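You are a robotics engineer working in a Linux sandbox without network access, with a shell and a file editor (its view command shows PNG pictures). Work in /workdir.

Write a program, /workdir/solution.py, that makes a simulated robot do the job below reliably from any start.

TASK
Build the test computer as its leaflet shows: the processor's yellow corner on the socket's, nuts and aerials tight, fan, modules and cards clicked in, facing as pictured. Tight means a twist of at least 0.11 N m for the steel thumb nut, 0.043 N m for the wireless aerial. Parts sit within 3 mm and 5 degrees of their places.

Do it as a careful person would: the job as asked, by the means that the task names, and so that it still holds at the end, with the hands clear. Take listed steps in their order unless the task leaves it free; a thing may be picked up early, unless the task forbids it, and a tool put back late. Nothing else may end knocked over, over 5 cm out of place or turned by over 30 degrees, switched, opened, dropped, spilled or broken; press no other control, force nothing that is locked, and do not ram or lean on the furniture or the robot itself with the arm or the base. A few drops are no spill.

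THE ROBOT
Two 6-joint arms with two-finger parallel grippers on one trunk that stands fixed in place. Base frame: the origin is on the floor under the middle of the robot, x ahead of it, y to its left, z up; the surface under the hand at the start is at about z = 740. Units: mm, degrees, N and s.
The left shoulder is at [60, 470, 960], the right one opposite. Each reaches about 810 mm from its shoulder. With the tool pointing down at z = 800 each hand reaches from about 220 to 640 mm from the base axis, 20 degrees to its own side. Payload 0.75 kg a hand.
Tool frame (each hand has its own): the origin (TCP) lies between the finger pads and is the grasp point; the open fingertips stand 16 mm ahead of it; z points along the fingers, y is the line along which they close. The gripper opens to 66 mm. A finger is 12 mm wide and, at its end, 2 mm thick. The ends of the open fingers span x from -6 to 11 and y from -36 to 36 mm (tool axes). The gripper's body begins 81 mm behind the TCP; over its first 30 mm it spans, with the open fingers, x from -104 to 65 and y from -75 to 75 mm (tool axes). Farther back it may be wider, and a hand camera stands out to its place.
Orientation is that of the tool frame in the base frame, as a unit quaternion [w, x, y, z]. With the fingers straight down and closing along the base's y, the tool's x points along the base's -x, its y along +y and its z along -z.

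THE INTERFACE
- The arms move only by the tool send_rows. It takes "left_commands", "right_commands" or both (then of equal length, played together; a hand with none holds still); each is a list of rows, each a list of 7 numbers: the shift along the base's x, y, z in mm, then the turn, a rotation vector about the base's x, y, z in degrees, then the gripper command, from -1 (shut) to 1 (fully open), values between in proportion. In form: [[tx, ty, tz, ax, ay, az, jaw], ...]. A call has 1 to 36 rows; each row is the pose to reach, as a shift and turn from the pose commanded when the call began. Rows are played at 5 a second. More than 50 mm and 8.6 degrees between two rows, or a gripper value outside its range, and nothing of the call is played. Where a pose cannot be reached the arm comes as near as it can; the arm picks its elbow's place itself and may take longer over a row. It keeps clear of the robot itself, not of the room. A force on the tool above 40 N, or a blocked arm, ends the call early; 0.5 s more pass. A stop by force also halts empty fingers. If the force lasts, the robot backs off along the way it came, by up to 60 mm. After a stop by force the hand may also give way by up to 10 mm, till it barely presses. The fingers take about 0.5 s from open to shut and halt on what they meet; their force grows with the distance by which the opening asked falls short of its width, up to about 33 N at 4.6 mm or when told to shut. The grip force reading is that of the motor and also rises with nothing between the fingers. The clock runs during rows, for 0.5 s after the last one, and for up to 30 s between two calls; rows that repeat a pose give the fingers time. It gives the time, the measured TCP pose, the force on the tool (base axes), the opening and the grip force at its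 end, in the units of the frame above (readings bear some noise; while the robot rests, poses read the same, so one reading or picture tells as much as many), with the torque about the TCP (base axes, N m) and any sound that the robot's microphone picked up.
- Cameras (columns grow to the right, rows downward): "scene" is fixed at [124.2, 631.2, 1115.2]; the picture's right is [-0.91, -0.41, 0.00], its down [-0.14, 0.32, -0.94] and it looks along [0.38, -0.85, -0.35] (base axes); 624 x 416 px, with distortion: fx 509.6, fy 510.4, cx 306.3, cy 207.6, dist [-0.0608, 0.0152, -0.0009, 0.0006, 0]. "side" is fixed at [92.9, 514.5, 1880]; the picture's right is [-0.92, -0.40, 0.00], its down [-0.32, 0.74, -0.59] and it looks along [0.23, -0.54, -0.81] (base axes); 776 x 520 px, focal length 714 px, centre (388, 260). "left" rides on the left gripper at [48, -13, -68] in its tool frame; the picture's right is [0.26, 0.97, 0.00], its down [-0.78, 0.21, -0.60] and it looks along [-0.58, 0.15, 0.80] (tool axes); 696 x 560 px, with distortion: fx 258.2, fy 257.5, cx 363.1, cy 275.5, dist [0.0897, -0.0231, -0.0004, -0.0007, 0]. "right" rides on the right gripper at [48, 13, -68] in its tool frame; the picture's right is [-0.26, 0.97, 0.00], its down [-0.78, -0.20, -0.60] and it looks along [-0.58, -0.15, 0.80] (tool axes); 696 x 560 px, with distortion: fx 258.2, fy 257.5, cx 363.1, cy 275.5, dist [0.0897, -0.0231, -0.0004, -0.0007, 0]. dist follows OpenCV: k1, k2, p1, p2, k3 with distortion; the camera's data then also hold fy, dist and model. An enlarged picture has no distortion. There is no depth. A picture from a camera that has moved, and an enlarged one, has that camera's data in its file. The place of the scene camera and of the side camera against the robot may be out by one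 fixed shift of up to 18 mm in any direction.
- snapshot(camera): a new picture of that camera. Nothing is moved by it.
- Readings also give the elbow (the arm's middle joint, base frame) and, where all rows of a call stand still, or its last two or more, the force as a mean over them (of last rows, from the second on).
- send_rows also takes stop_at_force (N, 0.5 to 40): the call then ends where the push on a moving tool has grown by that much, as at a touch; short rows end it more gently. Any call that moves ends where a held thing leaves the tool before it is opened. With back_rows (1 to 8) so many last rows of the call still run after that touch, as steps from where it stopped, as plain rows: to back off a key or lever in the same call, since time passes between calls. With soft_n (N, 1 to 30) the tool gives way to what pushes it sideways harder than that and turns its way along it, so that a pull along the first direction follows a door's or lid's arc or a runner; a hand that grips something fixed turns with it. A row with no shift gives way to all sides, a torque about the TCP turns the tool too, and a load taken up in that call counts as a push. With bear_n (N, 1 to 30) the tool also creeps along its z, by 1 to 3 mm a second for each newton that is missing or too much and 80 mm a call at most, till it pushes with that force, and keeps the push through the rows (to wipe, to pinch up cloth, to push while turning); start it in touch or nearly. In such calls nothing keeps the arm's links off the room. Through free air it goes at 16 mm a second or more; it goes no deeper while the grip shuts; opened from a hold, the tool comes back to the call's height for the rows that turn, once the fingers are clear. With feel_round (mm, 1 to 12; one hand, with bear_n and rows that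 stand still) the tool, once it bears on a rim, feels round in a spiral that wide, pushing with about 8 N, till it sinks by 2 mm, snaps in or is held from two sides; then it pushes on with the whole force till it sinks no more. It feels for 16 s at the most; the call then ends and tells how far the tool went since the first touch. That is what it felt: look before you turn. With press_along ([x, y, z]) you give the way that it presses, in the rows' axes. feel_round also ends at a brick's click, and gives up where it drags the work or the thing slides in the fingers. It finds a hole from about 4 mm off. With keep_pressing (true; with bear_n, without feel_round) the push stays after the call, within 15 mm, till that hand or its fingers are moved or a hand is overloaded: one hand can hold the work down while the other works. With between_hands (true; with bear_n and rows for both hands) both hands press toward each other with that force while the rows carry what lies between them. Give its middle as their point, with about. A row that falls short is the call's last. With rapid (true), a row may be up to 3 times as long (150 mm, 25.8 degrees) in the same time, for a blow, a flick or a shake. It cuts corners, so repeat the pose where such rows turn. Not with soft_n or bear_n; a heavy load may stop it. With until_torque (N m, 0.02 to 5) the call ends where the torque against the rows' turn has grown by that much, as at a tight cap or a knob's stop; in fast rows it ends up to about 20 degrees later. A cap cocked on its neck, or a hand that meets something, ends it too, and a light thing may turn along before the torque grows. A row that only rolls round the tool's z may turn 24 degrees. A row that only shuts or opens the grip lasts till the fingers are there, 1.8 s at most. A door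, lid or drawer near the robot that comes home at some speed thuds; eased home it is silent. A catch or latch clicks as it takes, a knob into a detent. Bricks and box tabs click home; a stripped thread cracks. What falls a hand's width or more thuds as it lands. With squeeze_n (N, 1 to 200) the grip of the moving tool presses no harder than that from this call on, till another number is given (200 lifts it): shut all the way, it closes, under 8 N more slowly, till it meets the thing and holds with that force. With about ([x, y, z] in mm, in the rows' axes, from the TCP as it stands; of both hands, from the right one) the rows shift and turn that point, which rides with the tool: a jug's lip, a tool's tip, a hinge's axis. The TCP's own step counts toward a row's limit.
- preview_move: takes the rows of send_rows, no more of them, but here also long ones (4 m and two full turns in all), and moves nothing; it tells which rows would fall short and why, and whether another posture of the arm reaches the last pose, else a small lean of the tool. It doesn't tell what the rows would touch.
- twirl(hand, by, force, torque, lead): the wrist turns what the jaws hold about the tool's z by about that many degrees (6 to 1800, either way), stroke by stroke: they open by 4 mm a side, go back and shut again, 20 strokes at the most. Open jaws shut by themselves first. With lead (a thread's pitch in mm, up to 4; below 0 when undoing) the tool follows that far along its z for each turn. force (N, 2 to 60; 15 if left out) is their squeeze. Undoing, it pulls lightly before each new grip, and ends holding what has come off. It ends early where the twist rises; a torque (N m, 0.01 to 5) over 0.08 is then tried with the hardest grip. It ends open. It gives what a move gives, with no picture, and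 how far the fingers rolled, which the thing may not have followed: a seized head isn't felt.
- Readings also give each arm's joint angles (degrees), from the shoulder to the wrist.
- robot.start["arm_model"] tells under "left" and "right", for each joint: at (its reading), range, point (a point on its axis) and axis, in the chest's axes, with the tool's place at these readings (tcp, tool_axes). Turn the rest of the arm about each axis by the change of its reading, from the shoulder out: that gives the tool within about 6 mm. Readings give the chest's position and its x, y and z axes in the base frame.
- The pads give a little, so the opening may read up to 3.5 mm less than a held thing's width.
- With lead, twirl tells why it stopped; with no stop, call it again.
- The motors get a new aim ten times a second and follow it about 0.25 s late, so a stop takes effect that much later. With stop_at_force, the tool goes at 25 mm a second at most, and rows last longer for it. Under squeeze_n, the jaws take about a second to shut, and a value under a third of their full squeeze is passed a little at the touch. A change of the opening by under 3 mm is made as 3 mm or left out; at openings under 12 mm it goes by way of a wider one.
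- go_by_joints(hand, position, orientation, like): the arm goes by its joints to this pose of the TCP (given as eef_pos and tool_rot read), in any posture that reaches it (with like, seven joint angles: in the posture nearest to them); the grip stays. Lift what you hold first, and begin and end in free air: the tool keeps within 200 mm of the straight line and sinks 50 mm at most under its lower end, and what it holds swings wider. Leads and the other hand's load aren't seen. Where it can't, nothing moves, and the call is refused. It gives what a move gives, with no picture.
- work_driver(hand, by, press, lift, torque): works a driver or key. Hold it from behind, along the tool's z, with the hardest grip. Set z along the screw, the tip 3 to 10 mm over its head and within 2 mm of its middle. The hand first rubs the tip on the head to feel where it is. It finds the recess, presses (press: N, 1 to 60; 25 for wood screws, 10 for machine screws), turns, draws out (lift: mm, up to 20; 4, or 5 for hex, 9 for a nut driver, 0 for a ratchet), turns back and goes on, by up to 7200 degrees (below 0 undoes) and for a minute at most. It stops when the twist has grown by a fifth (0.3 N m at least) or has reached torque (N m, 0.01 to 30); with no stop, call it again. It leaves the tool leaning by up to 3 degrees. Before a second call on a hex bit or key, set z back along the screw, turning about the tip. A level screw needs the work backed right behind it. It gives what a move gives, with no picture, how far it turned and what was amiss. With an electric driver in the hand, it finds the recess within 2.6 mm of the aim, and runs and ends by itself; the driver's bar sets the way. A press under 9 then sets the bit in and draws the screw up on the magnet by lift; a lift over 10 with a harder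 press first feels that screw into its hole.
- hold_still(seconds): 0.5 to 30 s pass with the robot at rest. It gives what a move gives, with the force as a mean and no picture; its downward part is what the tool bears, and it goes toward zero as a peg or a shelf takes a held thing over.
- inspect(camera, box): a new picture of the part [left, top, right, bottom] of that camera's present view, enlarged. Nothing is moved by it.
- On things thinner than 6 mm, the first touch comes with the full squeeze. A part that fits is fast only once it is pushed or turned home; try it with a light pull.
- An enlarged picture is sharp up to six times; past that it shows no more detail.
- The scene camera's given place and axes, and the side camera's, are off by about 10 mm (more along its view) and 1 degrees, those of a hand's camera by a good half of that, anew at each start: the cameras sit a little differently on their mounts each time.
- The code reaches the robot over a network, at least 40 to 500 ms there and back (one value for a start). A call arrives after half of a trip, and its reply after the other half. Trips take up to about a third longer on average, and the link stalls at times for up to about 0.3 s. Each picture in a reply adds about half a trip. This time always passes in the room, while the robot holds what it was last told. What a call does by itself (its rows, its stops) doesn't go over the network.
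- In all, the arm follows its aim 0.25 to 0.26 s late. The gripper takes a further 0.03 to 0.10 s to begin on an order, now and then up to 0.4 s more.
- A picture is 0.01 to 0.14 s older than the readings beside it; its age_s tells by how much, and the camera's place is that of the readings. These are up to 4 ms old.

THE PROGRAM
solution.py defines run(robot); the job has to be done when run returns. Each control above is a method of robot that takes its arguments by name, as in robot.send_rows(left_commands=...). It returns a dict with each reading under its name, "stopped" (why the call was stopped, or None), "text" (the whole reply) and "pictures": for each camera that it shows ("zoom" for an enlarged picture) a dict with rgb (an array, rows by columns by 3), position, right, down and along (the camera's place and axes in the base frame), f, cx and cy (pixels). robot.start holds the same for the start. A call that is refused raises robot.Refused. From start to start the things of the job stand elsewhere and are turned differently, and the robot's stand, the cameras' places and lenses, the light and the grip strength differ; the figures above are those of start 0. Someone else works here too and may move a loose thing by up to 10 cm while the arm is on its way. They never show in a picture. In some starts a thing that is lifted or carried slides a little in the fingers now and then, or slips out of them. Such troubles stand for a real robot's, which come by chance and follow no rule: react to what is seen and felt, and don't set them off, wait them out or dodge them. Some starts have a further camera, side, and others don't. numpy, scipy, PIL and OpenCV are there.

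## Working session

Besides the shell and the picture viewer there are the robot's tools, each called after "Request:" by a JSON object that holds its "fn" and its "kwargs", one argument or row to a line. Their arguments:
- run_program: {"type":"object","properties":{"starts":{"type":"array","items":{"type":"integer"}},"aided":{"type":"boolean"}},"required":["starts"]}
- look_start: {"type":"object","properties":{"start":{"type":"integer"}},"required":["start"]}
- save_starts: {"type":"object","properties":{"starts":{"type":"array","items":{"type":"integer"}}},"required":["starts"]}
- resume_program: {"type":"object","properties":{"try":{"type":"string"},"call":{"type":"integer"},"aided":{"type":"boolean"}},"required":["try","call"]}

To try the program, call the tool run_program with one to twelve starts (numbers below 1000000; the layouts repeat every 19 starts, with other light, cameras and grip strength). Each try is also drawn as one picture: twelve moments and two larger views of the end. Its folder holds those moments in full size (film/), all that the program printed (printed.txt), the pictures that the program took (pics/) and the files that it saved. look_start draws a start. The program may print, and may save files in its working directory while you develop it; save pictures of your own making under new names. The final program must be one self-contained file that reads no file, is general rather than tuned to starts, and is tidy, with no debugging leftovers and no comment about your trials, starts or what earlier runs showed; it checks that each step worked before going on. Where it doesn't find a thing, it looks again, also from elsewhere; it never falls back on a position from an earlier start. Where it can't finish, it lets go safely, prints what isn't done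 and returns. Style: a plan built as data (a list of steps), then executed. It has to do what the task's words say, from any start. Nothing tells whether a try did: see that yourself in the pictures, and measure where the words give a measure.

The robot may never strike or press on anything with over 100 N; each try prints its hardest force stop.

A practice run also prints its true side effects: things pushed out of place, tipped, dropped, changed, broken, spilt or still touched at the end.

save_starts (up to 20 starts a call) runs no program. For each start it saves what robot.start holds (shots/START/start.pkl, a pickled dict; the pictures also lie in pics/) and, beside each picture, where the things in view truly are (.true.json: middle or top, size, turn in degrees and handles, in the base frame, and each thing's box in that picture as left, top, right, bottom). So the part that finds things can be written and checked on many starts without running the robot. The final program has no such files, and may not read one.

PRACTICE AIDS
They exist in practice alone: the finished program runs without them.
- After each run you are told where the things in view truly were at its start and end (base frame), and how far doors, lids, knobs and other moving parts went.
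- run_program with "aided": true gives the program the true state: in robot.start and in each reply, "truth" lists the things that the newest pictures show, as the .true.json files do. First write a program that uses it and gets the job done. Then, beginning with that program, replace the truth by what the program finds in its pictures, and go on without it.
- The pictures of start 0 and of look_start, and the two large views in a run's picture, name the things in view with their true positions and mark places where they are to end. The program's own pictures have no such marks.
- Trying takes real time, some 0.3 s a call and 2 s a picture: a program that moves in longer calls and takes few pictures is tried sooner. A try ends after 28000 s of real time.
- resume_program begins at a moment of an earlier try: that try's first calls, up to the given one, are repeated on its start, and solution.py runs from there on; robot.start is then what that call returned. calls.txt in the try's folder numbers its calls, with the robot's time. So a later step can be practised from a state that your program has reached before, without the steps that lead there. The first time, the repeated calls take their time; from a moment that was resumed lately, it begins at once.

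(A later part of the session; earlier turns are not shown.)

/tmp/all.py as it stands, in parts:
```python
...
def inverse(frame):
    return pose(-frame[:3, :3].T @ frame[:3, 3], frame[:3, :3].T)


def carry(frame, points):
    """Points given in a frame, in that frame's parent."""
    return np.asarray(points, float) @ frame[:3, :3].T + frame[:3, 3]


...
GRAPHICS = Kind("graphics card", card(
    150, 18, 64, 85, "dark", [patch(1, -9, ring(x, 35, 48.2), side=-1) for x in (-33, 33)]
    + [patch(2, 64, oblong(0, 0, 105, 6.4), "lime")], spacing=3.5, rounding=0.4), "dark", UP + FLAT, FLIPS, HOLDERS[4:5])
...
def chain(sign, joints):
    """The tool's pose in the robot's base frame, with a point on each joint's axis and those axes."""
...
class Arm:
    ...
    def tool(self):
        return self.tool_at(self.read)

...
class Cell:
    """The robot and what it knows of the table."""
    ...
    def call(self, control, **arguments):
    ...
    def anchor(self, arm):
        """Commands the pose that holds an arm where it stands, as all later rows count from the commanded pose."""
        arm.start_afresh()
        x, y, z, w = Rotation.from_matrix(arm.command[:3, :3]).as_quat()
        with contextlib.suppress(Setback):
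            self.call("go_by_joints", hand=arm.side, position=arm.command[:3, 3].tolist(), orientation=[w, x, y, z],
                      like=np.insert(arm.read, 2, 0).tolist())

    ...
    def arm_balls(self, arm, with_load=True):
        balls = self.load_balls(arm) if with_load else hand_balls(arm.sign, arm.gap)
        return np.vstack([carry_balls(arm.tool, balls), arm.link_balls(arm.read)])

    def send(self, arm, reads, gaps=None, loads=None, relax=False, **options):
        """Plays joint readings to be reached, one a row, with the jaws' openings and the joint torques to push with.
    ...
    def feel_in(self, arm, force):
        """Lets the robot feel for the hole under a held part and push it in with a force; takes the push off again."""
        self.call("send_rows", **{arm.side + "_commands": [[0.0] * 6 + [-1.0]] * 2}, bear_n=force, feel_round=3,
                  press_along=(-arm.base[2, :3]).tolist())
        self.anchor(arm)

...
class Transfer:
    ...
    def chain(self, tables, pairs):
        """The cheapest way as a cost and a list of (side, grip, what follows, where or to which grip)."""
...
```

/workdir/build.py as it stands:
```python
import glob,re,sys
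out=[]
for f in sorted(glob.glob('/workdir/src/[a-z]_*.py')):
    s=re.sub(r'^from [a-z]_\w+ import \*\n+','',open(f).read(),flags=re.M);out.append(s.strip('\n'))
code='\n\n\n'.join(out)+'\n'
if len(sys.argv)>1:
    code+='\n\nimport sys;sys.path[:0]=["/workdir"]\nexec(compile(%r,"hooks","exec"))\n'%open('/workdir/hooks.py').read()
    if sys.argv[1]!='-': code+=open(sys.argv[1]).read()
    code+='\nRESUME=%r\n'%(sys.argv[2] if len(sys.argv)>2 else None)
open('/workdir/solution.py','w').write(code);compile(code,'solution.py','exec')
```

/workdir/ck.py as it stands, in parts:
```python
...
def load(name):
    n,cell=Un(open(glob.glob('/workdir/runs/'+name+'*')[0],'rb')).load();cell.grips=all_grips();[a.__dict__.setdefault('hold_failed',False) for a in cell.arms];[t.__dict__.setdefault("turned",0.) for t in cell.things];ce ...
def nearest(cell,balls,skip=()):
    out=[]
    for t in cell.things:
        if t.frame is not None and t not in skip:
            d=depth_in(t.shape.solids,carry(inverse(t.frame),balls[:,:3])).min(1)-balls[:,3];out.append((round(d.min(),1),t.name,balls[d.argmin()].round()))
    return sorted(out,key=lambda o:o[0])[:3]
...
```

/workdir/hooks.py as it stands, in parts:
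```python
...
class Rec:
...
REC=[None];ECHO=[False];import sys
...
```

View /tmp/a.png

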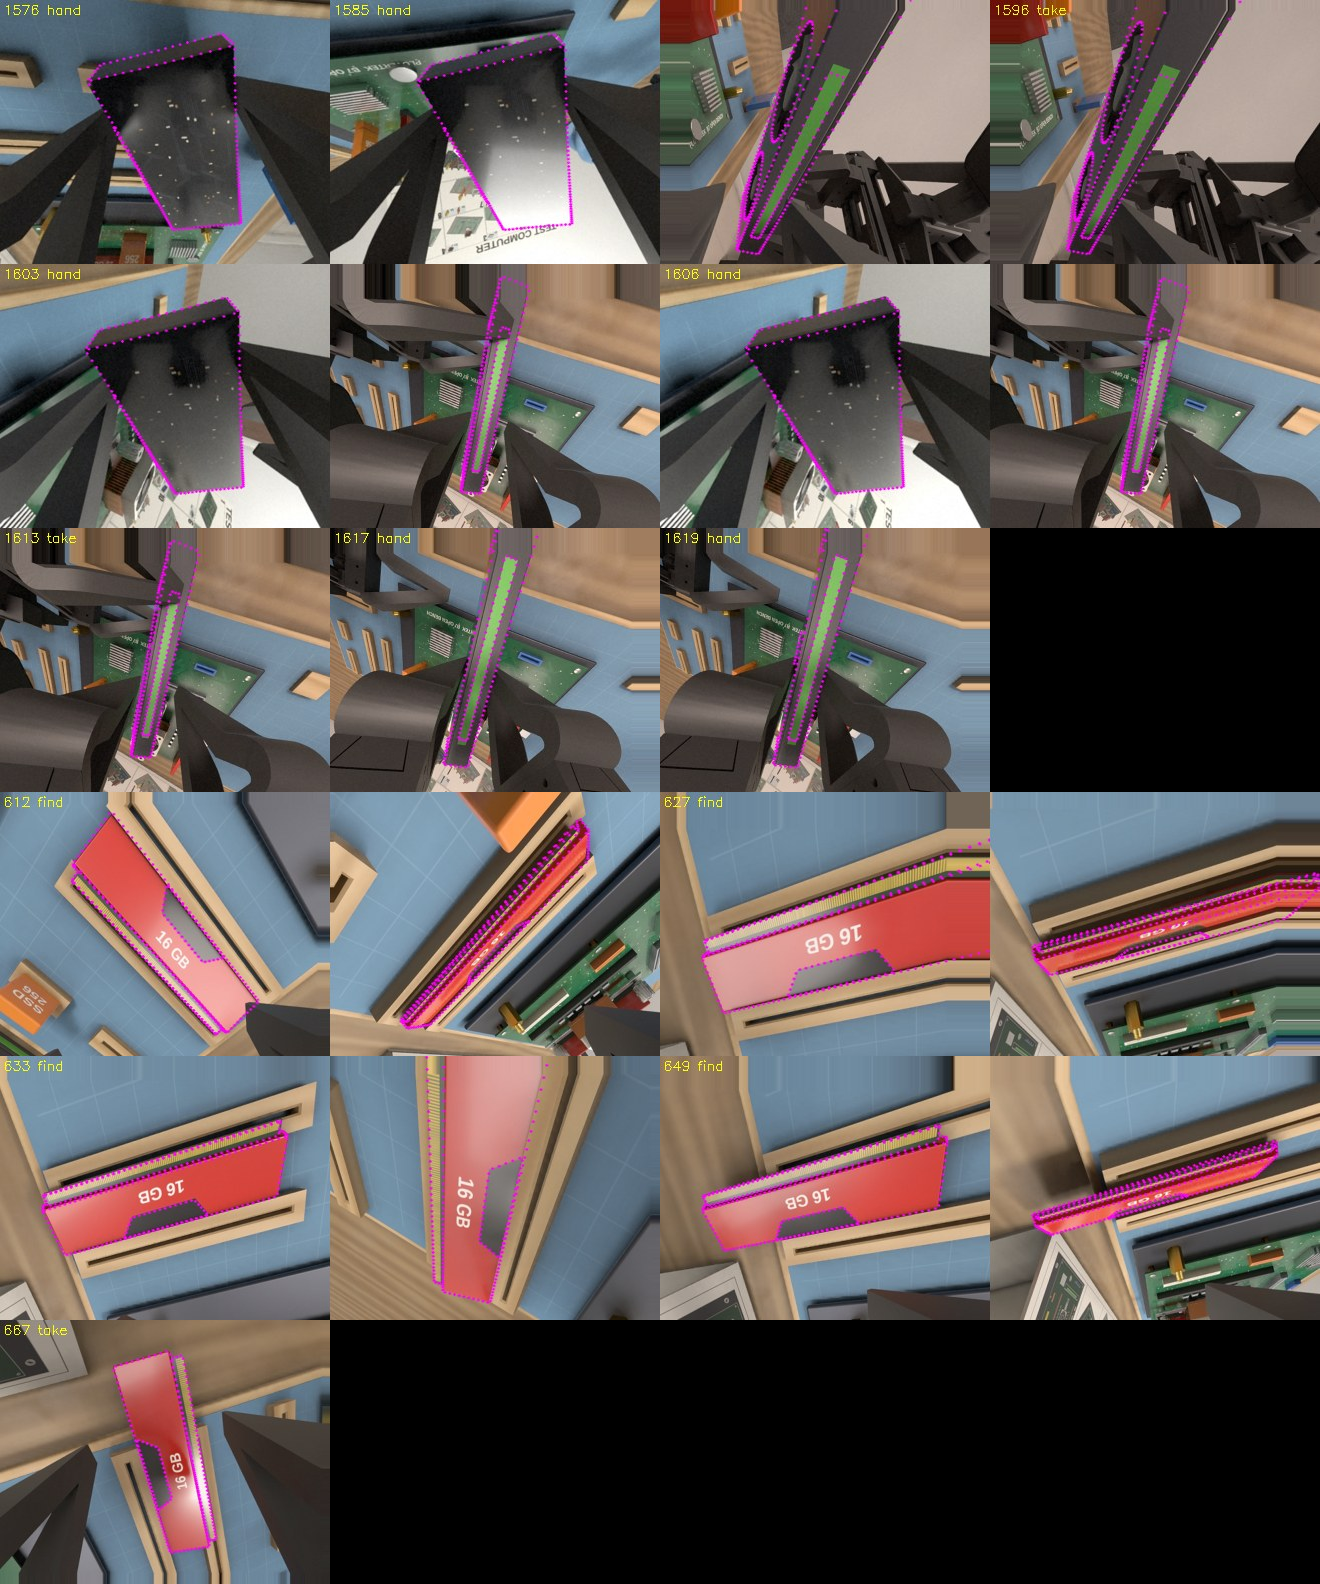

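```bash
cd /workdir && awk '$1>=1575 && $1<=1613{printf "%d %d aim",$1,$2; for(i=12;i<=17;i++)printf " %.1f",$i; printf " read-aim"; for(i=0;i<6;i++)printf " %.1f",$(24+i)-$(12+i); print ""}' runs/041_start53/moves.txt; cat > t.py <<'E'
from ck import *
cell=load('041_start53/ck_1558')
M=np.loadtxt('runs/041_start53/moves.txt')
L,R=cell.arms
for a in cell.arms:
    m=M[(M[:,1]==a.sign)&(M[:,0]<=1588)][-1];a.read=a.aim=m[11:17];a.gap=28 if a is L else 58
    print(a.side,a.tool.round(2))
G_=[t for t in cell.things if t.kind is GRAPHICS][0]
for a in cell.arms:
    print(nearest(cell,cell.arm_balls(a),[G_]))
bl,br=cell.arm_balls(L),cell.arm_balls(R)
d=cdist(bl[:,:3],br[:,:3])-bl[:,3:]-br[:,3];i,j=np.unravel_index(d.argmin(),d.shape);print(d.min(),carry(inverse(L.tool),bl[i,:3]),carry(inverse(R.tool),br[j,:3]))
E
./py t.py; cat src/g_hand.py | head -50; ls runs/041_start53/film; grep -n "^15[89][0-9] " runs/041_start53/calls.txt | head -20
```

```text
1575 1 aim 22.6 23.1 111.5 1.5 45.0 -87.6 read-aim -0.0 0.2 0.2 -0.1 0.1 -0.2
1578 1 aim 72.5 37.4 79.6 -31.5 47.0 78.8 read-aim -0.0 0.0 0.6 0.3 -0.1 -0.0
1581 -1 aim 28.3 30.0 122.3 103.9 67.0 91.2 read-aim -0.3 2.6 0.7 1.9 1.2 -3.1
1588 -1 aim 32.8 32.2 119.5 108.4 64.7 91.6 read-aim -1.5 2.1 1.1 2.0 1.7 -3.0
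1589 -1 aim 33.6 32.7 118.7 109.1 64.3 91.7 read-aim -2.0 1.7 0.8 1.6 1.3 -2.1
1590 -1 aim 34.1 33.0 118.3 109.5 64.0 91.7 read-aim -2.3 1.5 0.5 1.3 1.4 -1.5
1591 -1 aim 34.7 33.4 117.8 110.0 63.7 91.7 read-aim -2.8 1.5 0.3 1.0 1.5 -1.0
1592 -1 aim 33.6 32.7 118.7 109.1 64.3 91.7 read-aim -1.6 1.4 0.1 1.1 1.2 -1.1
1593 -1 aim 34.1 33.0 118.3 109.5 64.0 91.7 read-aim -2.1 1.2 0.2 1.0 1.3 -1.5
1594 -1 aim 34.7 33.4 117.8 110.0 63.7 91.7 read-aim -2.6 1.2 -0.0 0.5 1.5 -1.4
1596 -1 aim 29.1 29.9 122.3 105.1 66.5 91.6 read-aim 0.9 1.4 -0.5 0.8 1.8 -1.7
1598 1 aim 48.4 33.4 117.5 127.5 50.1 -86.5 read-aim -0.0 0.1 0.4 -0.1 -0.1 0.6
1600 -1 aim 52.9 27.1 82.1 13.8 56.9 47.0 read-aim -0.2 1.1 0.6 0.7 -0.8 -0.2
1608 -1 aim 52.7 30.1 83.5 16.2 52.3 46.5 read-aim -0.1 0.7 1.2 1.3 -1.3 -0.8
1609 -1 aim 52.9 30.9 83.3 16.3 51.6 46.5 read-aim -0.1 0.3 1.0 0.7 -0.8 -0.5
1610 -1 aim 53.0 31.4 83.2 16.4 51.2 46.5 read-aim -0.1 -0.2 1.0 0.4 -1.2 -0.4
1611 -1 aim 53.1 31.9 83.1 16.5 50.8 46.4 read-aim -0.1 -0.2 0.7 0.6 -0.9 -0.6
left [[  0.88  -0.47  -0.06 -99.47]
 [ -0.17  -0.19  -0.97 105.08]
 [  0.44   0.86  -0.25 129.63]
 [  0.     0.     0.     1.  ]]
right [[  -0.84   -0.25    0.48 -141.8 ]
 [  -0.17    0.97    0.2    65.2 ]
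 [  -0.51    0.08   -0.86  112.13]
 [   0.      0.      0.      1.  ]]
[(np.float64(-84.4), 'deck', array([-385.,  490.,  221.,   45.])), (np.float64(56.3), 'tray', array([-83., 216., 102.,  27.])), (np.float64(63.2), 'memory stick', array([-66., 141., 122.,  10.]))]
[(np.float64(-87.8), 'deck', array([-384., -450.,  220.,   45.])), (np.float64(65.5), 'mainboard', array([-134.,   38.,   93.,    1.])), (np.float64(79.9), 'tray', array([-134.,   38.,   93.,    1.]))]
30.75714784794162 [ -7.63  25.8  -23.33] [-10.28  43.67 -34.99]
from f_parts import *


# ---------------------------------------------------------------- the gripper

OPEN, TIP, PAD_X = 66.0, 16.0, 3.0

# Cuts through a finger: z, then its span in x and, from the inside of its tip, in y.
FINGER = np.array([(16, -1.4, 8.4, 0, 2), (0, -7, 11.3, 1.6, 9.3), (-25, -16, 16.4, 4.2, 20.3), (-33, -19, 29, 5, 24),
                   (-46, -24, 33, 6.2, 25), (-58, -28, 32, 7, 25), (-80, -26, 27, 8, 28)], float)
FINGER_EDGES = np.array([(-1.5, -0.1, 15.8, -23.9, 6.15, -46.1), (8.35, 2.3, 15.6, 16.5, 20.2, -25.05),
                         (2.48, 1.7, -0.5, -14.72, 6.48, -48.06), (1.5, 1.83, 0.7, 6.24, 4.23, -23.4),
                         (8.9, 0.48, 13.2, 15.6, 4.46, -22.35)]).reshape(-1, 2, 3)


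def finger_cut(z):
    return [np.interp(-z, -FINGER[:, 0], FINGER[:, column]) for column in range(1, 5)]


def finger_balls():
    """Balls (middle and radius) that fill one finger."""
    balls, z = [], TIP - 1.2
    while z > -80:
        left, right, inner, outer = finger_cut(z)
        radius = (outer - inner) / 2
        count = int(np.ceil((right - left - 2 * radius) / (1.5 * radius))) + 1
        balls += [(x, inner + radius, z, 1.05 * radius) for x in np.linspace(left + radius, right - radius, count)]
        z -= 1.5 * radius
    return np.array(balls)


FINGER_BALLS = finger_balls()
BODY_BALLS = np.array([(x, y, -101, 27) for x in (-16, 11) for y in (-53, -18, 18, 53)]
                      + [(x, y, -116, 29) for x in (-58, -94) for y in (-6, 6)]
                      + [(0, 0, z, 37) for z in (-140, -172, -204)] + [(38, 0, -105, 17)], float)


def hand_balls(sign, gap):
    """Balls that fill a gripper, in its tool frame."""
    finger = FINGER_BALLS + [0, gap / 2, 0, 0]
    return np.vstack([finger, finger * [1, -1, 1, 1], BODY_BALLS, [(56, 13 * sign, -86, 22)]])


def coarse_hand(gap):
    """A few balls that hold a gripper."""
    finger = ((3.5, 1, 12, 6), (2, 5, 2, 9), (1, 9, -13, 13), (4, 14, -34, 22), (3, 16, -60, 28))
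    return np.array([(x, side * (y + gap / 2), z, radius) for x, y, z, radius in finger for side in (-1, 1)]
                    + [(-2, -38, -101, 42), (-2, 38, -101, 42), (-76, 0, -116, 46), (52, 0, -92, 36), (0, 0, -170, 50)])


00_0s.png
01_94s.png
02_187s.png
03_374s.png
04_588s.png
05_1048s.png
06_1292s.png
07_1800s.png
08_2231s.png
09_3061s.png
10_3577s.png
11_4107s.png
1580:1580 3463.0 s send_rows
1581:1581 3464.6 s send_rows
1582:1582 3464.9 s snapshot
1583:1583 3465.6 s inspect
1584:1584 3466.2 s snapshot
1585:1585 3466.8 s inspect
1586:1586 3469.6 s snapshot
1587:1587 3470.1 s inspect
1588:1588 3472.7 s send_rows
1589:1589 3474.2 s send_rows
1590:1590 3475.6 s send_rows
1591:1591 3477.3 s send_rows
1592:1592 3479.1 s send_rows
1593:1593 3480.5 s send_rows
1594:1594 3482.2 s send_rows
1595:1595 3483.4 s send_rows
1596:1596 3486.0 s send_rows
1597:1597 3495.3 s send_rows
1598:1598 3497.2 s send_rows
1599:1599 3498.6 s send_rows
```

```bash
cd /workdir && cat > mis.py <<'E'
"mis.py RUN: moves that ended far from their aim"
import sys,numpy as np
np.set_printoptions(precision=1,suppress=True,linewidth=200)
for r in sys.argv[1:]:
    M=np.loadtxt(f'runs/{r}/moves.txt');print(r)
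    for s in (-1,1):
        m=M[(M[:,1]==s)&(M[:,3]==0)];e=m[:,23:29]-m[:,11:17];bad=np.abs(e*[1,.8,.8,1,1,1]).max(1)>1.0
        print(' ',s,len(m),' '.join(f'{int(n)}' for n in m[bad,0]))
E
./py mis.py 041_start53 041_start42 040_start4 040_start13;  awk '$2==-1 && $1>=1380 && $1<=1720{printf "%d %d aim",$1,$2; for(i=12;i<=17;i++)printf " %.1f",$i; printf " read-aim"; for(i=0;i<6;i++)printf " %.1f",$(24+i)-$(12+i); print ""}' runs/041_start53/moves.txt | head -70
```

```text
041_start53
  -1 387 19 23 103 151 154 245 287 290 293 315 941 958 994 1008 1013 1036 1052 1083 1118 1139 1142 1145 1218 1229 1230 1231 1232 1233 1234 1235 1236 1245 1269 1274 1366 1374 1375 1376 1377 1378 1379 1380 1381 1389 1410 1414 1480 1489 1490 1491 1502 1527 1531 1534 1565 1581 1588 1589 1590 1591 1592 1593 1594 1596 1608 1610 1621 1626 1627 1628 1629 1804 1819 1820 1823 1831
  1 410 508 510 511 512 572 575 592 593 594 1261 1671
041_start42
  -1 410 15 242 246 260 261 264 406 417 1316 1324 1325 1326 1335 1341 1544 1545 1546 1547 1548 1549 1550 1551 1552 1554 1557 1558 1559 1631 1632 1633 1636 1637 1638 1641 1643 1644 1645 1646
  1 326 209 494 497 498 499 500 503 508 523 588 589 590 591 595 767 770 772 774 804 807 865 869 874 909 1457
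040_start4
  -1 287 336 340 414 505 856 861 866 867 988 993
  1 192 44 440 619 644 645 646 675 714 720 721 722 723 724 725 726 727
040_start13
  -1 193 27 929 999 1031 1034 1039 1042 1043 1044 1048 1052 1076 1110 1133 1136 1152 1166 1167 1168 1169 1170 1171 1172 1173 1174 1175 1176 1177 1193 1198 1200 1201 1202 1205 1206 1207 1208 1219 1224 1245 1248
  1 357 332 346 351 454 482 483 587 727 1118 1124
1380 -1 aim 43.5 34.7 95.8 69.8 53.9 74.3 read-aim -0.1 0.0 0.8 1.7 -0.4 -1.8
1381 -1 aim 43.9 35.2 95.5 70.1 53.6 74.2 read-aim 0.1 0.0 0.3 0.9 -0.5 -1.0
1389 -1 aim 48.7 41.8 83.8 71.5 53.0 137.0 read-aim -0.0 0.6 2.2 2.5 -1.4 -2.9
1410 -1 aim 45.0 37.2 87.7 69.6 56.1 136.7 read-aim -0.2 0.4 2.0 2.3 -1.4 -2.6
1414 -1 aim 31.3 47.5 63.9 54.1 53.9 33.4 read-aim -0.4 0.8 1.3 1.7 -0.2 -1.7
1480 -1 aim 43.1 36.0 99.4 92.8 54.6 -143.8 read-aim 0.0 1.3 0.7 1.1 -0.4 -1.7
1489 -1 aim 46.0 40.7 96.3 100.2 54.5 -147.0 read-aim -0.1 1.4 0.7 0.7 -0.3 -1.1
1490 -1 aim 46.6 41.3 95.4 100.6 54.1 -146.8 read-aim 0.2 0.7 1.1 1.8 0.1 -1.9
1491 -1 aim 47.0 41.8 94.8 100.8 53.8 -146.7 read-aim -0.0 0.3 0.3 1.2 0.1 -0.9
1492 -1 aim 47.4 42.2 94.2 101.0 53.5 -146.5 read-aim 0.0 0.2 0.2 0.8 0.2 -0.7
1502 -1 aim 36.5 30.8 119.5 123.9 51.5 109.8 read-aim -0.0 2.3 0.7 2.3 1.6 -2.8
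1527 -1 aim 32.0 25.8 125.9 120.0 54.1 109.8 read-aim 0.1 2.2 0.9 2.8 1.6 -3.3
1531 -1 aim 5.0 -32.0 118.0 0.0 85.0 5.0 read-aim -0.6 0.2 2.8 0.3 -2.1 0.0
1534 -1 aim 31.3 49.5 58.6 52.1 55.8 6.7 read-aim -0.1 0.8 1.2 0.9 -0.3 -1.0
1565 -1 aim 5.0 -32.0 118.0 0.0 85.0 5.0 read-aim -0.5 0.3 2.6 -0.1 -1.9 0.4
1581 -1 aim 28.3 30.0 122.3 103.9 67.0 91.2 read-aim -0.3 2.6 0.7 1.9 1.2 -3.1
1588 -1 aim 32.8 32.2 119.5 108.4 64.7 91.6 read-aim -1.5 2.1 1.1 2.0 1.7 -3.0
1589 -1 aim 33.6 32.7 118.7 109.1 64.3 91.7 read-aim -2.0 1.7 0.8 1.6 1.3 -2.1
1590 -1 aim 34.1 33.0 118.3 109.5 64.0 91.7 read-aim -2.3 1.5 0.5 1.3 1.4 -1.5
1591 -1 aim 34.7 33.4 117.8 110.0 63.7 91.7 read-aim -2.8 1.5 0.3 1.0 1.5 -1.0
1592 -1 aim 33.6 32.7 118.7 109.1 64.3 91.7 read-aim -1.6 1.4 0.1 1.1 1.2 -1.1
1593 -1 aim 34.1 33.0 118.3 109.5 64.0 91.7 read-aim -2.1 1.2 0.2 1.0 1.3 -1.5
1594 -1 aim 34.7 33.4 117.8 110.0 63.7 91.7 read-aim -2.6 1.2 -0.0 0.5 1.5 -1.4
1596 -1 aim 29.1 29.9 122.3 105.1 66.5 91.6 read-aim 0.9 1.4 -0.5 0.8 1.8 -1.7
1600 -1 aim 52.9 27.1 82.1 13.8 56.9 47.0 read-aim -0.2 1.1 0.6 0.7 -0.8 -0.2
1608 -1 aim 52.7 30.1 83.5 16.2 52.3 46.5 read-aim -0.1 0.7 1.2 1.3 -1.3 -0.8
1609 -1 aim 52.9 30.9 83.3 16.3 51.6 46.5 read-aim -0.1 0.3 1.0 0.7 -0.8 -0.5
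1610 -1 aim 53.0 31.4 83.2 16.4 51.2 46.5 read-aim -0.1 -0.2 1.0 0.4 -1.2 -0.4
1611 -1 aim 53.1 31.9 83.1 16.5 50.8 46.4 read-aim -0.1 -0.2 0.7 0.6 -0.9 -0.6
1621 -1 aim 47.8 34.7 84.5 18.3 47.1 127.1 read-aim -0.3 0.8 1.6 2.0 -2.5 -1.2
1626 -1 aim 48.3 34.9 84.2 17.1 47.0 128.2 read-aim -0.6 0.6 1.9 2.5 -2.5 -2.0
1627 -1 aim 48.3 35.4 84.4 17.4 46.2 127.8 read-aim -0.2 0.2 1.8 1.7 -2.7 -1.5
1628 -1 aim 48.3 35.8 84.6 17.5 45.7 127.6 read-aim -0.2 -0.2 1.6 1.5 -2.3 -1.3
1629 -1 aim 48.3 36.2 84.7 17.7 45.2 127.3 read-aim -0.2 -0.4 1.5 1.4 -1.8 -1.2
1636 -1 aim 46.6 28.1 89.8 18.6 46.8 125.8 read-aim -0.1 -0.2 0.3 0.1 -0.5 0.2
1646 -1 aim 5.0 -32.0 118.0 0.0 85.0 5.0 read-aim 0.2 0.1 0.2 0.1 0.1 0.5
1662 -1 aim 21.9 35.1 85.8 50.2 77.3 -28.1 read-aim -0.2 -0.6 1.0 0.1 -0.3 -0.2
1692 -1 aim 27.9 35.2 66.6 -1.0 79.1 -31.3 read-aim -0.1 -0.1 0.3 -0.0 -0.1 -0.1
1695 -1 aim -0.6 32.1 92.7 54.2 69.8 -87.4 read-aim -0.1 0.0 -0.1 -0.0 0.4 0.2
1700 -1 aim 31.6 30.7 91.3 -11.0 53.3 58.6 read-aim 0.0 -0.4 0.7 -0.1 -0.4 0.3
1703 -1 aim 31.3 34.3 91.6 -12.1 49.3 59.5 read-aim -0.1 -0.3 0.7 -0.0 -0.1 0.3
1704 -1 aim 31.2 35.1 91.5 -12.2 48.6 59.6 read-aim -0.1 -0.2 0.7 0.1 -0.6 -0.1
1705 -1 aim 31.1 35.6 91.5 -12.3 48.1 59.6 read-aim -0.1 -0.1 0.3 0.2 -0.4 -0.0
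1706 -1 aim 31.1 36.1 91.4 -12.3 47.7 59.7 read-aim -0.0 -0.1 0.2 0.0 -0.8 0.0
1707 -1 aim 31.3 34.3 91.6 -12.1 49.3 59.5 read-aim -0.1 -0.2 0.2 -0.1 -0.9 0.1
1708 -1 aim 31.2 35.1 91.5 -12.2 48.6 59.6 read-aim -0.0 -0.2 0.4 0.0 -1.0 0.1
1709 -1 aim 31.1 35.6 91.5 -12.3 48.1 59.6 read-aim -0.2 -0.2 0.5 0.1 -0.7 -0.1
1710 -1 aim 31.1 36.1 91.4 -12.3 47.7 59.7 read-aim -0.1 -0.2 0.4 0.2 -0.7 -0.1
1713 -1 aim 31.1 33.9 91.0 -11.9 50.3 59.0 read-aim 0.1 -0.2 0.3 -0.1 -0.7 0.3
1715 -1 aim 66.1 42.8 74.3 -11.8 60.2 72.1 read-aim 0.2 -0.4 0.8 -0.0 -0.3 0.2
1717 -1 aim 66.1 43.7 74.3 -11.9 59.5 72.3 read-aim 0.2 -0.5 0.9 -0.1 -0.5 0.3
1718 -1 aim 66.1 44.2 74.4 -12.0 58.9 72.5 read-aim 0.2 -0.3 0.8 -0.1 -0.8 0.2
1719 -1 aim 66.1 44.7 74.5 -12.0 58.3 72.6 read-aim -0.1 -0.3 0.6 0.1 -0.7 -0.1
1720 -1 aim 66.1 45.1 74.6 -12.1 57.8 72.7 read-aim -0.1 -0.6 0.6 0.0 -0.5 -0.2
```

```bash
cd /workdir && f(){ awk -v s=$2 -v a=$3 -v b=$4 '$2==s && $1>=a && $1<=b{printf "%d %d aim",$1,$2; for(i=12;i<=17;i++)printf " %.1f",$i; printf " read-aim"; for(i=0;i<6;i++)printf " %.1f",$(24+i)-$(12+i); printf " before-prevread"; for(i=0;i<6;i++)printf " %.1f",$(6+i)-p[i]; for(i=0;i<6;i++)p[i]=$(24+i); print ""}' runs/$1/moves.txt; }; f 041_start53 -1 860 1000 | cut -c1-150; grep -E "^\[(9[0-4][0-9])\].*>>" runs/041_start53/log.txt | cut -c1-330; echo; f 040_start13 -1 700 1035 | cut -c1-150;  grep -E "^\[(8[89][0-9]|9[0-2][0-9])\].*>>" runs/040_start13/log.txt | cut -c1-330
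```

```text
860 -1 aim 50.5 41.4 110.4 134.3 54.8 -131.0 read-aim 0.0 0.2 0.1 0.3 0.3 -0.2 before-prevread 50.4 41.3 111.2 134.8 55.4 -131.4
869 -1 aim 46.6 37.6 123.4 141.2 69.5 -140.5 read-aim -0.1 0.6 -0.2 0.1 0.4 -0.4 before-prevread 0.0 -0.1 0.0 0.1 -0.2 -0.1
892 -1 aim 42.2 34.9 130.5 137.6 73.7 -142.4 read-aim -0.2 0.2 -0.0 0.1 0.1 0.0 before-prevread -0.1 -0.2 0.1 0.0 -0.1 0.2
896 -1 aim 28.9 38.3 78.3 57.5 52.7 -33.7 read-aim -0.1 0.2 0.2 -0.1 -0.0 0.1 before-prevread -0.1 -0.0 0.0 -0.2 0.2 0.0
923 -1 aim 5.0 -32.0 118.0 0.0 85.0 5.0 read-aim -0.5 -0.1 1.2 -0.1 -0.5 -0.2 before-prevread 0.1 -0.4 0.7 0.5 -0.7 -0.8
941 -1 aim 32.2 36.8 131.9 124.4 81.9 137.4 read-aim 0.0 1.7 0.0 0.3 1.0 -1.2 before-prevread 0.0 -0.2 0.2 -0.3 -0.3 0.1
951 -1 aim 46.1 34.3 114.0 128.2 63.2 -127.9 read-aim -0.1 0.5 0.7 0.2 0.2 -0.3 before-prevread -0.0 -0.1 0.0 0.0 0.0 -0.0
958 -1 aim 49.1 37.4 107.9 129.7 60.2 -126.1 read-aim 0.3 0.5 1.1 1.3 0.3 -1.2 before-prevread 0.0 0.0 0.0 0.0 0.0 0.0
959 -1 aim 49.7 37.9 106.7 130.0 59.6 -125.8 read-aim 0.1 -0.0 0.4 0.7 -0.0 -0.2 before-prevread 0.0 0.0 0.0 0.0 0.0 0.0
960 -1 aim 50.1 38.3 105.9 130.2 59.2 -125.6 read-aim 0.3 0.1 0.2 1.0 0.1 -0.6 before-prevread 0.0 0.0 0.0 0.0 0.0 0.0
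961 -1 aim 50.4 38.7 105.1 130.4 58.7 -125.5 read-aim 0.1 0.0 0.3 0.8 -0.0 -0.5 before-prevread 0.0 0.0 0.0 0.0 0.0 0.0
962 -1 aim 49.1 37.4 107.9 129.7 60.2 -126.1 read-aim 0.2 -0.1 0.4 1.0 0.0 -0.6 before-prevread 0.0 0.0 0.0 0.0 0.0 0.0
963 -1 aim 49.7 37.9 106.7 130.0 59.6 -125.8 read-aim -0.1 -0.1 0.4 0.5 0.3 -0.4 before-prevread 0.0 0.0 0.0 0.0 0.0 0.0
964 -1 aim 50.1 38.3 105.9 130.2 59.2 -125.6 read-aim 0.0 0.1 0.2 0.4 0.4 -0.6 before-prevread 0.0 0.0 0.0 0.0 0.0 0.0
965 -1 aim 50.4 38.7 105.1 130.4 58.7 -125.5 read-aim -0.1 0.1 0.1 0.2 -0.3 -0.0 before-prevread 0.0 0.0 0.0 0.0 0.0 0.0
966 -1 aim 49.1 37.4 107.9 129.7 60.2 -126.1 read-aim -0.0 -0.0 -0.0 0.4 -0.6 0.3 before-prevread 0.0 0.0 0.0 0.0 0.0 0.0
967 -1 aim 49.7 37.9 106.7 130.0 59.6 -125.8 read-aim -0.0 -0.1 0.1 0.4 -0.4 -0.0 before-prevread 0.0 0.0 0.0 0.0 0.0 0.0
968 -1 aim 50.1 38.3 105.9 130.2 59.2 -125.6 read-aim -0.2 0.0 0.0 -0.1 -0.0 0.1 before-prevread 0.0 0.0 0.0 0.0 0.0 0.0
969 -1 aim 50.4 38.7 105.1 130.4 58.7 -125.5 read-aim 0.1 -0.2 0.3 -0.1 -0.1 0.1 before-prevread 0.0 0.0 0.0 0.0 0.0 0.0
977 -1 aim 47.6 46.5 62.3 32.7 82.5 122.9 read-aim -0.3 0.1 1.2 0.7 -0.7 -0.7 before-prevread -0.1 -0.1 -0.0 -0.2 0.1 0.2
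994 -1 aim 45.3 45.5 57.5 32.0 88.5 124.2 read-aim -0.3 -0.4 2.1 0.5 -1.2 -0.9 before-prevread 0.0 -0.2 -0.1 -0.2 0.0 0.0
997 -1 aim 5.0 -32.0 118.0 0.0 85.0 5.0 read-aim -0.5 0.3 0.8 -0.1 -0.8 0.1 before-prevread 0.0 0.0 0.0 0.0 0.0 0.0
[910]    >> send_rows the right tool went since the first touch: [-3.1, -1.6, -6.6] / heard: snap / stopped in row 2 (right hand): it sank and bears again, or is held from two sides; the commanded pose is now the measured one

704 -1 aim 50.2 55.6 54.7 -44.5 48.5 73.9 read-aim 0.1 0.1 -0.2 0.1 0.2 -0.2 before-prevread 49.4 56.4 52.3 -38.3 49.6 68.6
705 -1 aim 50.2 56.2 54.8 -45.0 48.0 74.5 read-aim 0.1 0.3 -0.1 -0.0 0.1 0.2 before-prevread 0.0 0.0 0.0 0.0 0.0 0.0
706 -1 aim 50.2 56.6 54.8 -45.2 47.7 74.9 read-aim 0.1 0.1 -0.1 0.1 0.2 -0.1 before-prevread 0.0 0.0 0.0 0.0 0.0 0.0
707 -1 aim 50.2 57.0 54.8 -45.5 47.5 75.3 read-aim 0.1 -0.1 -0.1 0.2 0.1 -0.4 before-prevread 0.0 0.0 0.0 0.0 0.0 0.0
708 -1 aim 50.2 55.6 54.7 -44.5 48.5 73.9 read-aim 0.1 0.0 -0.3 0.0 0.2 -0.2 before-prevread 0.0 0.0 0.0 0.0 0.0 0.0
709 -1 aim 50.2 56.2 54.8 -45.0 48.0 74.5 read-aim 0.1 -0.1 -0.3 0.2 0.1 -0.2 before-prevread 0.0 0.0 0.0 0.0 0.0 0.0
710 -1 aim 50.2 56.6 54.8 -45.2 47.7 74.9 read-aim 0.1 0.3 -0.3 0.1 0.2 -0.2 before-prevread 0.0 0.0 0.0 0.0 0.0 0.0
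711 -1 aim 50.2 57.0 54.8 -45.5 47.5 75.3 read-aim 0.0 0.2 -0.5 0.3 0.5 -0.3 before-prevread 0.0 0.0 0.0 0.0 0.0 0.0
712 -1 aim 50.2 57.3 54.8 -45.7 47.2 75.6 read-aim -0.0 -0.1 0.0 -0.1 0.1 -0.0 before-prevread 0.0 0.0 0.0 0.0 0.0 0.0
713 -1 aim 50.2 57.5 54.8 -45.8 47.1 75.8 read-aim -0.0 -0.3 0.2 0.0 -0.0 -0.3 before-prevread 0.0 0.0 0.0 0.0 0.0 0.0
714 -1 aim 50.2 57.5 54.8 -45.8 47.1 75.8 read-aim 0.0 -0.1 -0.0 0.1 0.2 -0.3 before-prevread 0.0 0.0 0.0 0.0 0.0 0.0
722 -1 aim 54.0 47.9 67.9 -51.6 47.0 84.7 read-aim 0.2 -0.0 -0.1 -0.2 0.1 0.4 before-prevread 0.3 0.1 2.2 -4.6 -1.9 5.2
746 -1 aim 23.6 55.4 39.2 50.1 68.5 10.5 read-aim -0.2 0.0 0.2 0.2 -0.1 -0.1 before-prevread -0.0 -0.1 0.1 -0.2 -0.1 -0.0
787 -1 aim 30.8 51.4 43.7 48.8 62.7 -44.6 read-aim -0.1 0.1 0.1 0.2 0.2 0.3 before-prevread 0.0 -0.4 0.5 0.3 -0.3 -0.1
850 -1 aim 45.1 35.2 107.2 144.7 47.7 121.3 read-aim -0.1 0.4 -0.1 -0.1 0.1 0.2 before-prevread -0.0 -0.2 0.1 -0.0 -0.3 -0.1
857 -1 aim 46.6 39.3 99.3 143.6 43.9 123.3 read-aim -0.2 0.5 0.0 0.0 0.7 -0.0 before-prevread 0.0 0.0 0.0 0.0 0.0 0.0
858 -1 aim 46.9 40.1 97.9 143.6 43.3 123.6 read-aim -0.1 0.2 0.1 -0.1 0.4 0.1 before-prevread 0.0 0.0 0.0 0.0 0.0 0.0
859 -1 aim 47.1 40.6 96.9 143.6 42.8 123.9 read-aim -0.1 0.1 -0.0 -0.1 0.2 0.2 before-prevread 0.0 0.0 0.0 0.0 0.0 0.0
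860 -1 aim 47.3 41.2 95.9 143.6 42.4 124.1 read-aim -0.0 0.0 0.0 -0.4 0.0 0.3 before-prevread 0.0 0.0 0.0 0.0 0.0 0.0
867 -1 aim 33.2 45.5 80.4 84.8 48.0 101.2 read-aim -0.2 0.4 0.4 0.4 -0.0 -0.1 before-prevread 0.1 -0.0 -0.1 0.2 -0.0 -0.3
883 -1 aim 29.7 40.4 86.4 83.8 50.7 99.6 read-aim -0.2 0.2 0.0 0.4 -0.0 -0.3 before-prevread 0.1 -0.3 0.1 0.1 -0.1 -0.2
888 -1 aim 41.2 38.0 67.7 31.1 29.0 -70.1 read-aim -0.1 0.4 0.1 0.5 -0.1 -0.1 before-prevread 0.0 -0.0 0.0 -0.0 -0.0 0.0
929 -1 aim 5.0 -32.0 118.0 0.0 85.0 5.0 read-aim -0.7 0.2 1.1 0.5 -1.2 -0.1 before-prevread -0.0 -0.2 0.1 0.3 -0.4 -0.2
931 -1 aim 24.6 35.3 85.0 62.1 52.6 -12.7 read-aim -0.2 0.7 0.0 0.6 0.2 0.1 before-prevread 0.1 -0.0 -0.1 -0.1 0.1 0.1
999 -1 aim 5.0 -32.0 118.0 0.0 85.0 5.0 read-aim -0.6 0.4 0.8 0.4 -1.2 0.4 before-prevread 0.1 -0.3 0.1 0.1 -0.3 -0.1
1002 -1 aim 23.4 55.7 42.1 51.2 89.4 -71.8 read-aim 0.0 0.9 -0.3 -0.1 -0.1 0.6 before-prevread 0.1 0.0 0.0 -0.1 0.1 0.1
1031 -1 aim 19.6 43.2 55.8 19.3 84.4 46.0 read-aim -0.3 0.3 1.3 0.6 -1.4 0.4 before-prevread -0.0 -0.5 0.8 -0.0 -0.3 -0.3
1034 -1 aim 51.9 16.9 117.6 -76.3 38.5 112.6 read-aim -0.2 0.9 1.0 -2.3 -1.2 4.0 before-prevread 0.0 0.0 0.0 0.0 0.0 0.0
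[903]    >> send_rows the right tool went since the first touch: [-0.5, 0.4, -5.1] / heard: snap / stopped in row 2 (right hand): it sank and bears again, or is held from two sides; the commanded pose is now the measured one
```

```bash
cd /workdir && cat > exp.py <<'E'
def run(robot):
    REC[0]=Rec(robot);cell=Cell(REC[0]);L,R=cell.arms
    def st(t): print(t,'L',L.read-L.aim,'R',R.read-R.aim)
    def mv(a,q): cell.send(a,list(np.linspace(a.aim,q,12)[1:])+[np.array(q,float)]*3,relax=True)
    mv(L,[20,35,50,70,50,0]);mv(R,[10,25,55,0,80,0]);st('moved');print(L.tool[:3,3],R.tool[:3,3])
    cell.call('hold_still',seconds=5);st('still')
    def probe():
        q=L.aim.copy();mv(L,q+[0,-8,5,0,0,0]);mv(L,q);q=R.aim.copy();mv(R,q+[0,-8,5,0,0,0]);mv(R,q);st('   probe')
    probe()
    for i in range(3): cell.anchor(R);st('anchor R')
    probe()
    for i in range(3):
        try: cell.send(R,[R.aim+[0,0,0,0,0,6*k] for k in range(1,6)],until_torque=0.02);st('no stop')
        except Stopped as e: st('torque stop')
    probe()
    for i in range(3):
        try: cell.send(R,[R.aim+[0,-1*k,0,0,0,0] for k in range(1,6)],stop_at_force=0.5);st('no stop')
        except Stopped as e: st('force stop')
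    probe()
    q=R.aim.copy()
    for i in range(2):
        cell.feel_in.__func__ and cell.call("send_rows",right_commands=[[0.]*6+[-1.]]*2,bear_n=5,feel_round=3,press_along=[0,0,-1]);st('feel');cell.anchor(R);st('anchor');mv(R,q)
    probe()
    for i in range(3): cell.anchor(L);st('anchor L')
    probe()
E
./py build.py exp.py; ./py -c "
from ck import *
print(chain(-1,np.array([20,35,50,70,50,0.]))[0][:3,3],chain(1,np.array([10,25,55,0,80,0.]))[0][:3,3])"
```

```text
[ 623.67  111.83 1156.79] [ 596.24 -375.45 1071.13]
```

Request:
{"fn": "run_program", "kwargs": {
  "starts": [0]
}}

```text
start 0: the program ran to its end; ended at 153 s after 50 calls; force stops 0; side effects: none; picture: runs/042_start0/film.png
truly, at the start (base frame, mm): processor middle [320.0, 80.0, 765.0], turned -90.0 degrees; copper heat sink middle [299.0, 169.0, 767.0], turned -71.0 degrees; steel thumb nut middle [542.0, 106.0, 759.0], turned -170.0 degrees; steel thumb nut middle [590.0, -116.0, 748.0], turned -131.0 degrees; cooler fan middle [400.0, 80.0, 759.0], turned -90.0 degrees; red memory stick middle [495.0, -305.0, 773.0], turned -90.0 degrees; red memory stick middle [495.0, -350.0, 773.0], turned -90.0 degrees; yellow power module middle [528.0, -475.0, 756.0], turned -90.0 degrees; orange drive module middle [450.0, -415.0, 778.0], turned -90.0 degrees; graphics card middle [334.0, -472.0, 760.0], turned 162.0 degrees; blue sound card middle [315.0, -372.0, 780.0], turned -90.0 degrees; wireless aerial middle [540.0, 200.0, 803.0], turned -90.0 degrees; wireless aerial middle [485.0, 145.0, 803.0], turned -90.0 degrees; test bench mainboard middle [440.0, -120.0, 774.0], turned -90.0 degrees; computer parts board middle [425.0, -120.0, 751.0], turned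 -90.0 degrees; test computer leaflet middle [751.0, -116.0, 873.0], turned -99.0 degrees
truly, at the end (base frame, mm): processor middle [320.0, 80.0, 765.0], turned -90.0 degrees; copper heat sink middle [299.0, 169.0, 767.0], turned -71.0 degrees; steel thumb nut middle [542.0, 106.0, 759.0], turned -170.0 degrees; steel thumb nut middle [590.0, -116.0, 748.0], turned -131.0 degrees; cooler fan middle [400.0, 80.0, 759.0], turned -90.0 degrees; red memory stick middle [495.0, -305.0, 773.0], turned -90.0 degrees; red memory stick middle [495.0, -350.0, 773.0], turned -90.0 degrees; yellow power module middle [528.0, -475.0, 756.0], turned -90.0 degrees; orange drive module middle [450.0, -415.0, 778.0], turned -90.0 degrees; graphics card middle [334.0, -472.0, 760.0], turned 162.0 degrees; blue sound card middle [315.0, -372.0, 780.0], turned -90.0 degrees; wireless aerial middle [540.0, 200.0, 803.0], turned -90.0 degrees; wireless aerial middle [485.0, 145.0, 803.0], turned -90.0 degrees; test computer leaflet middle [751.0, -116.0, 873.0], turned -99.0 degrees; test bench mainboard middle [440.0, -120.0, 774.0], turned -90.0 degrees; blue shorts middle [776.0, 278.0, 774.0], its own corners (two of the hem, then the upper outer ends) [[785.0, 327.0, 741.0], [666.0, 320.0, 741.0], [654.0, 212.0, 744.0], [803.0, 186.0, 743.0]], the middle of its top edge [698.0, 258.0, 741.0], 18% lying open
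moved L [-0.13  0.15 -0.49 -0.26  0.1   0.5 ] R [-0.08 -0.37  0.44 -0.13 -0.18  0.02]
[624.9 113.  418. ] [ 595.3 -376.8  332. ]
still L [-0.08  0.07 -0.45 -0.34  0.    0.68] R [-0.06 -0.43  0.58 -0.13 -0.36 -0.08]
   probe L [-0.04 -0.4   0.8   0.47 -0.41 -0.43] R [-0.03 -0.27  0.01  0.19  0.01  0.07]
anchor R L [-0.06 -0.32  0.65  0.43 -0.38 -0.36] R [ 0.04 -0.03  0.03 -0.12  0.12  0.04]
anchor R L [-0.06 -0.31  0.63  0.41 -0.37 -0.34] R [-0.01  0.01 -0.05  0.    0.04 -0.01]
anchor R L [-0.05 -0.34  0.66  0.41 -0.37 -0.33] R [ 0.    0.   -0.03 -0.    0.02  0.  ]
   probe L [ 0.   -0.16  0.26  0.1  -0.06  0.23] R [ 0.   -0.09  0.21 -0.01 -0.23  0.  ]
no stop L [-0.02 -0.18  0.25  0.09 -0.03  0.25] R [-0.   -0.05  0.1  -0.02 -0.03 -0.22]
no stop L [-0.02 -0.17  0.22  0.07 -0.02  0.28] R [ 0.01 -0.12  0.14 -0.13 -0.09 -0.24]
no stop L [-0.01 -0.21  0.27  0.12 -0.05  0.09] R [ 0.02 -0.07  0.06 -0.   -0.07  0.12]
   probe L [-0.01 -0.08 -0.02 -0.01  0.08  0.35] R [ 0.03 -0.05 -0.13  0.14  0.18 -0.2 ]
force stop L [ 0.02 -0.14  0.07 -0.28 -0.06  0.66] R [-0.03 -0.01 -0.03  0.1   0.11 -0.03]
force stop L [ 0.02 -0.13 -0.03 -0.34 -0.03  0.77] R [-0.04  0.08 -0.21  0.04  0.3  -0.11]
force stop L [-0.03  0.04 -0.36 -0.38  0.2   0.72] R [-0.04 -0.05  0.11  0.1   0.02 -0.04]
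   probe L [ 0.    0.21 -0.02  0.04  0.13  0.49] R [-0.03 -0.09  0.07  0.08  0.11  0.06]
feel L [-0.01  0.21 -0.27 -0.12  0.29  0.68] R [ -0.02  -1.02  17.47   0.12 -16.2   -0.02]
anchor L [-0.01  0.21 -0.27 -0.12  0.29  0.68] R [ 0.01 -0.    0.   -0.02 -0.16  0.01]
feel L [ 0.    0.11 -0.19 -0.05  0.18  0.59] R [ -0.03  -1.14  17.45   0.17 -16.16   0.13]
anchor L [ 0.    0.11 -0.19 -0.05  0.18  0.59] R [-0.03 -0.09  0.3   0.08 -0.45 -0.05]
   probe L [-0.02  0.21  0.02 -0.13  0.16  0.54] R [ 0.02  0.14 -0.1  -0.02 -0.03  0.11]
anchor L L [ 0.02 -0.05  0.04 -0.04 -0.08  0.12] R [ 0.02  0.12 -0.08 -0.02 -0.03  0.11]
anchor L L [ 0.   -0.03  0.03 -0.   -0.    0.  ] R [ 0.02  0.13 -0.11 -0.02 -0.    0.11]
anchor L L [ 0.    0.   -0.05 -0.03  0.01  0.05] R [ 0.02  0.13 -0.11 -0.02 -0.    0.11]
   probe L [ 0.04 -0.26  0.25 -0.04 -0.19  0.06] R [ 0.01 -0.16 -0.06 -0.05  0.23  0.27]
```

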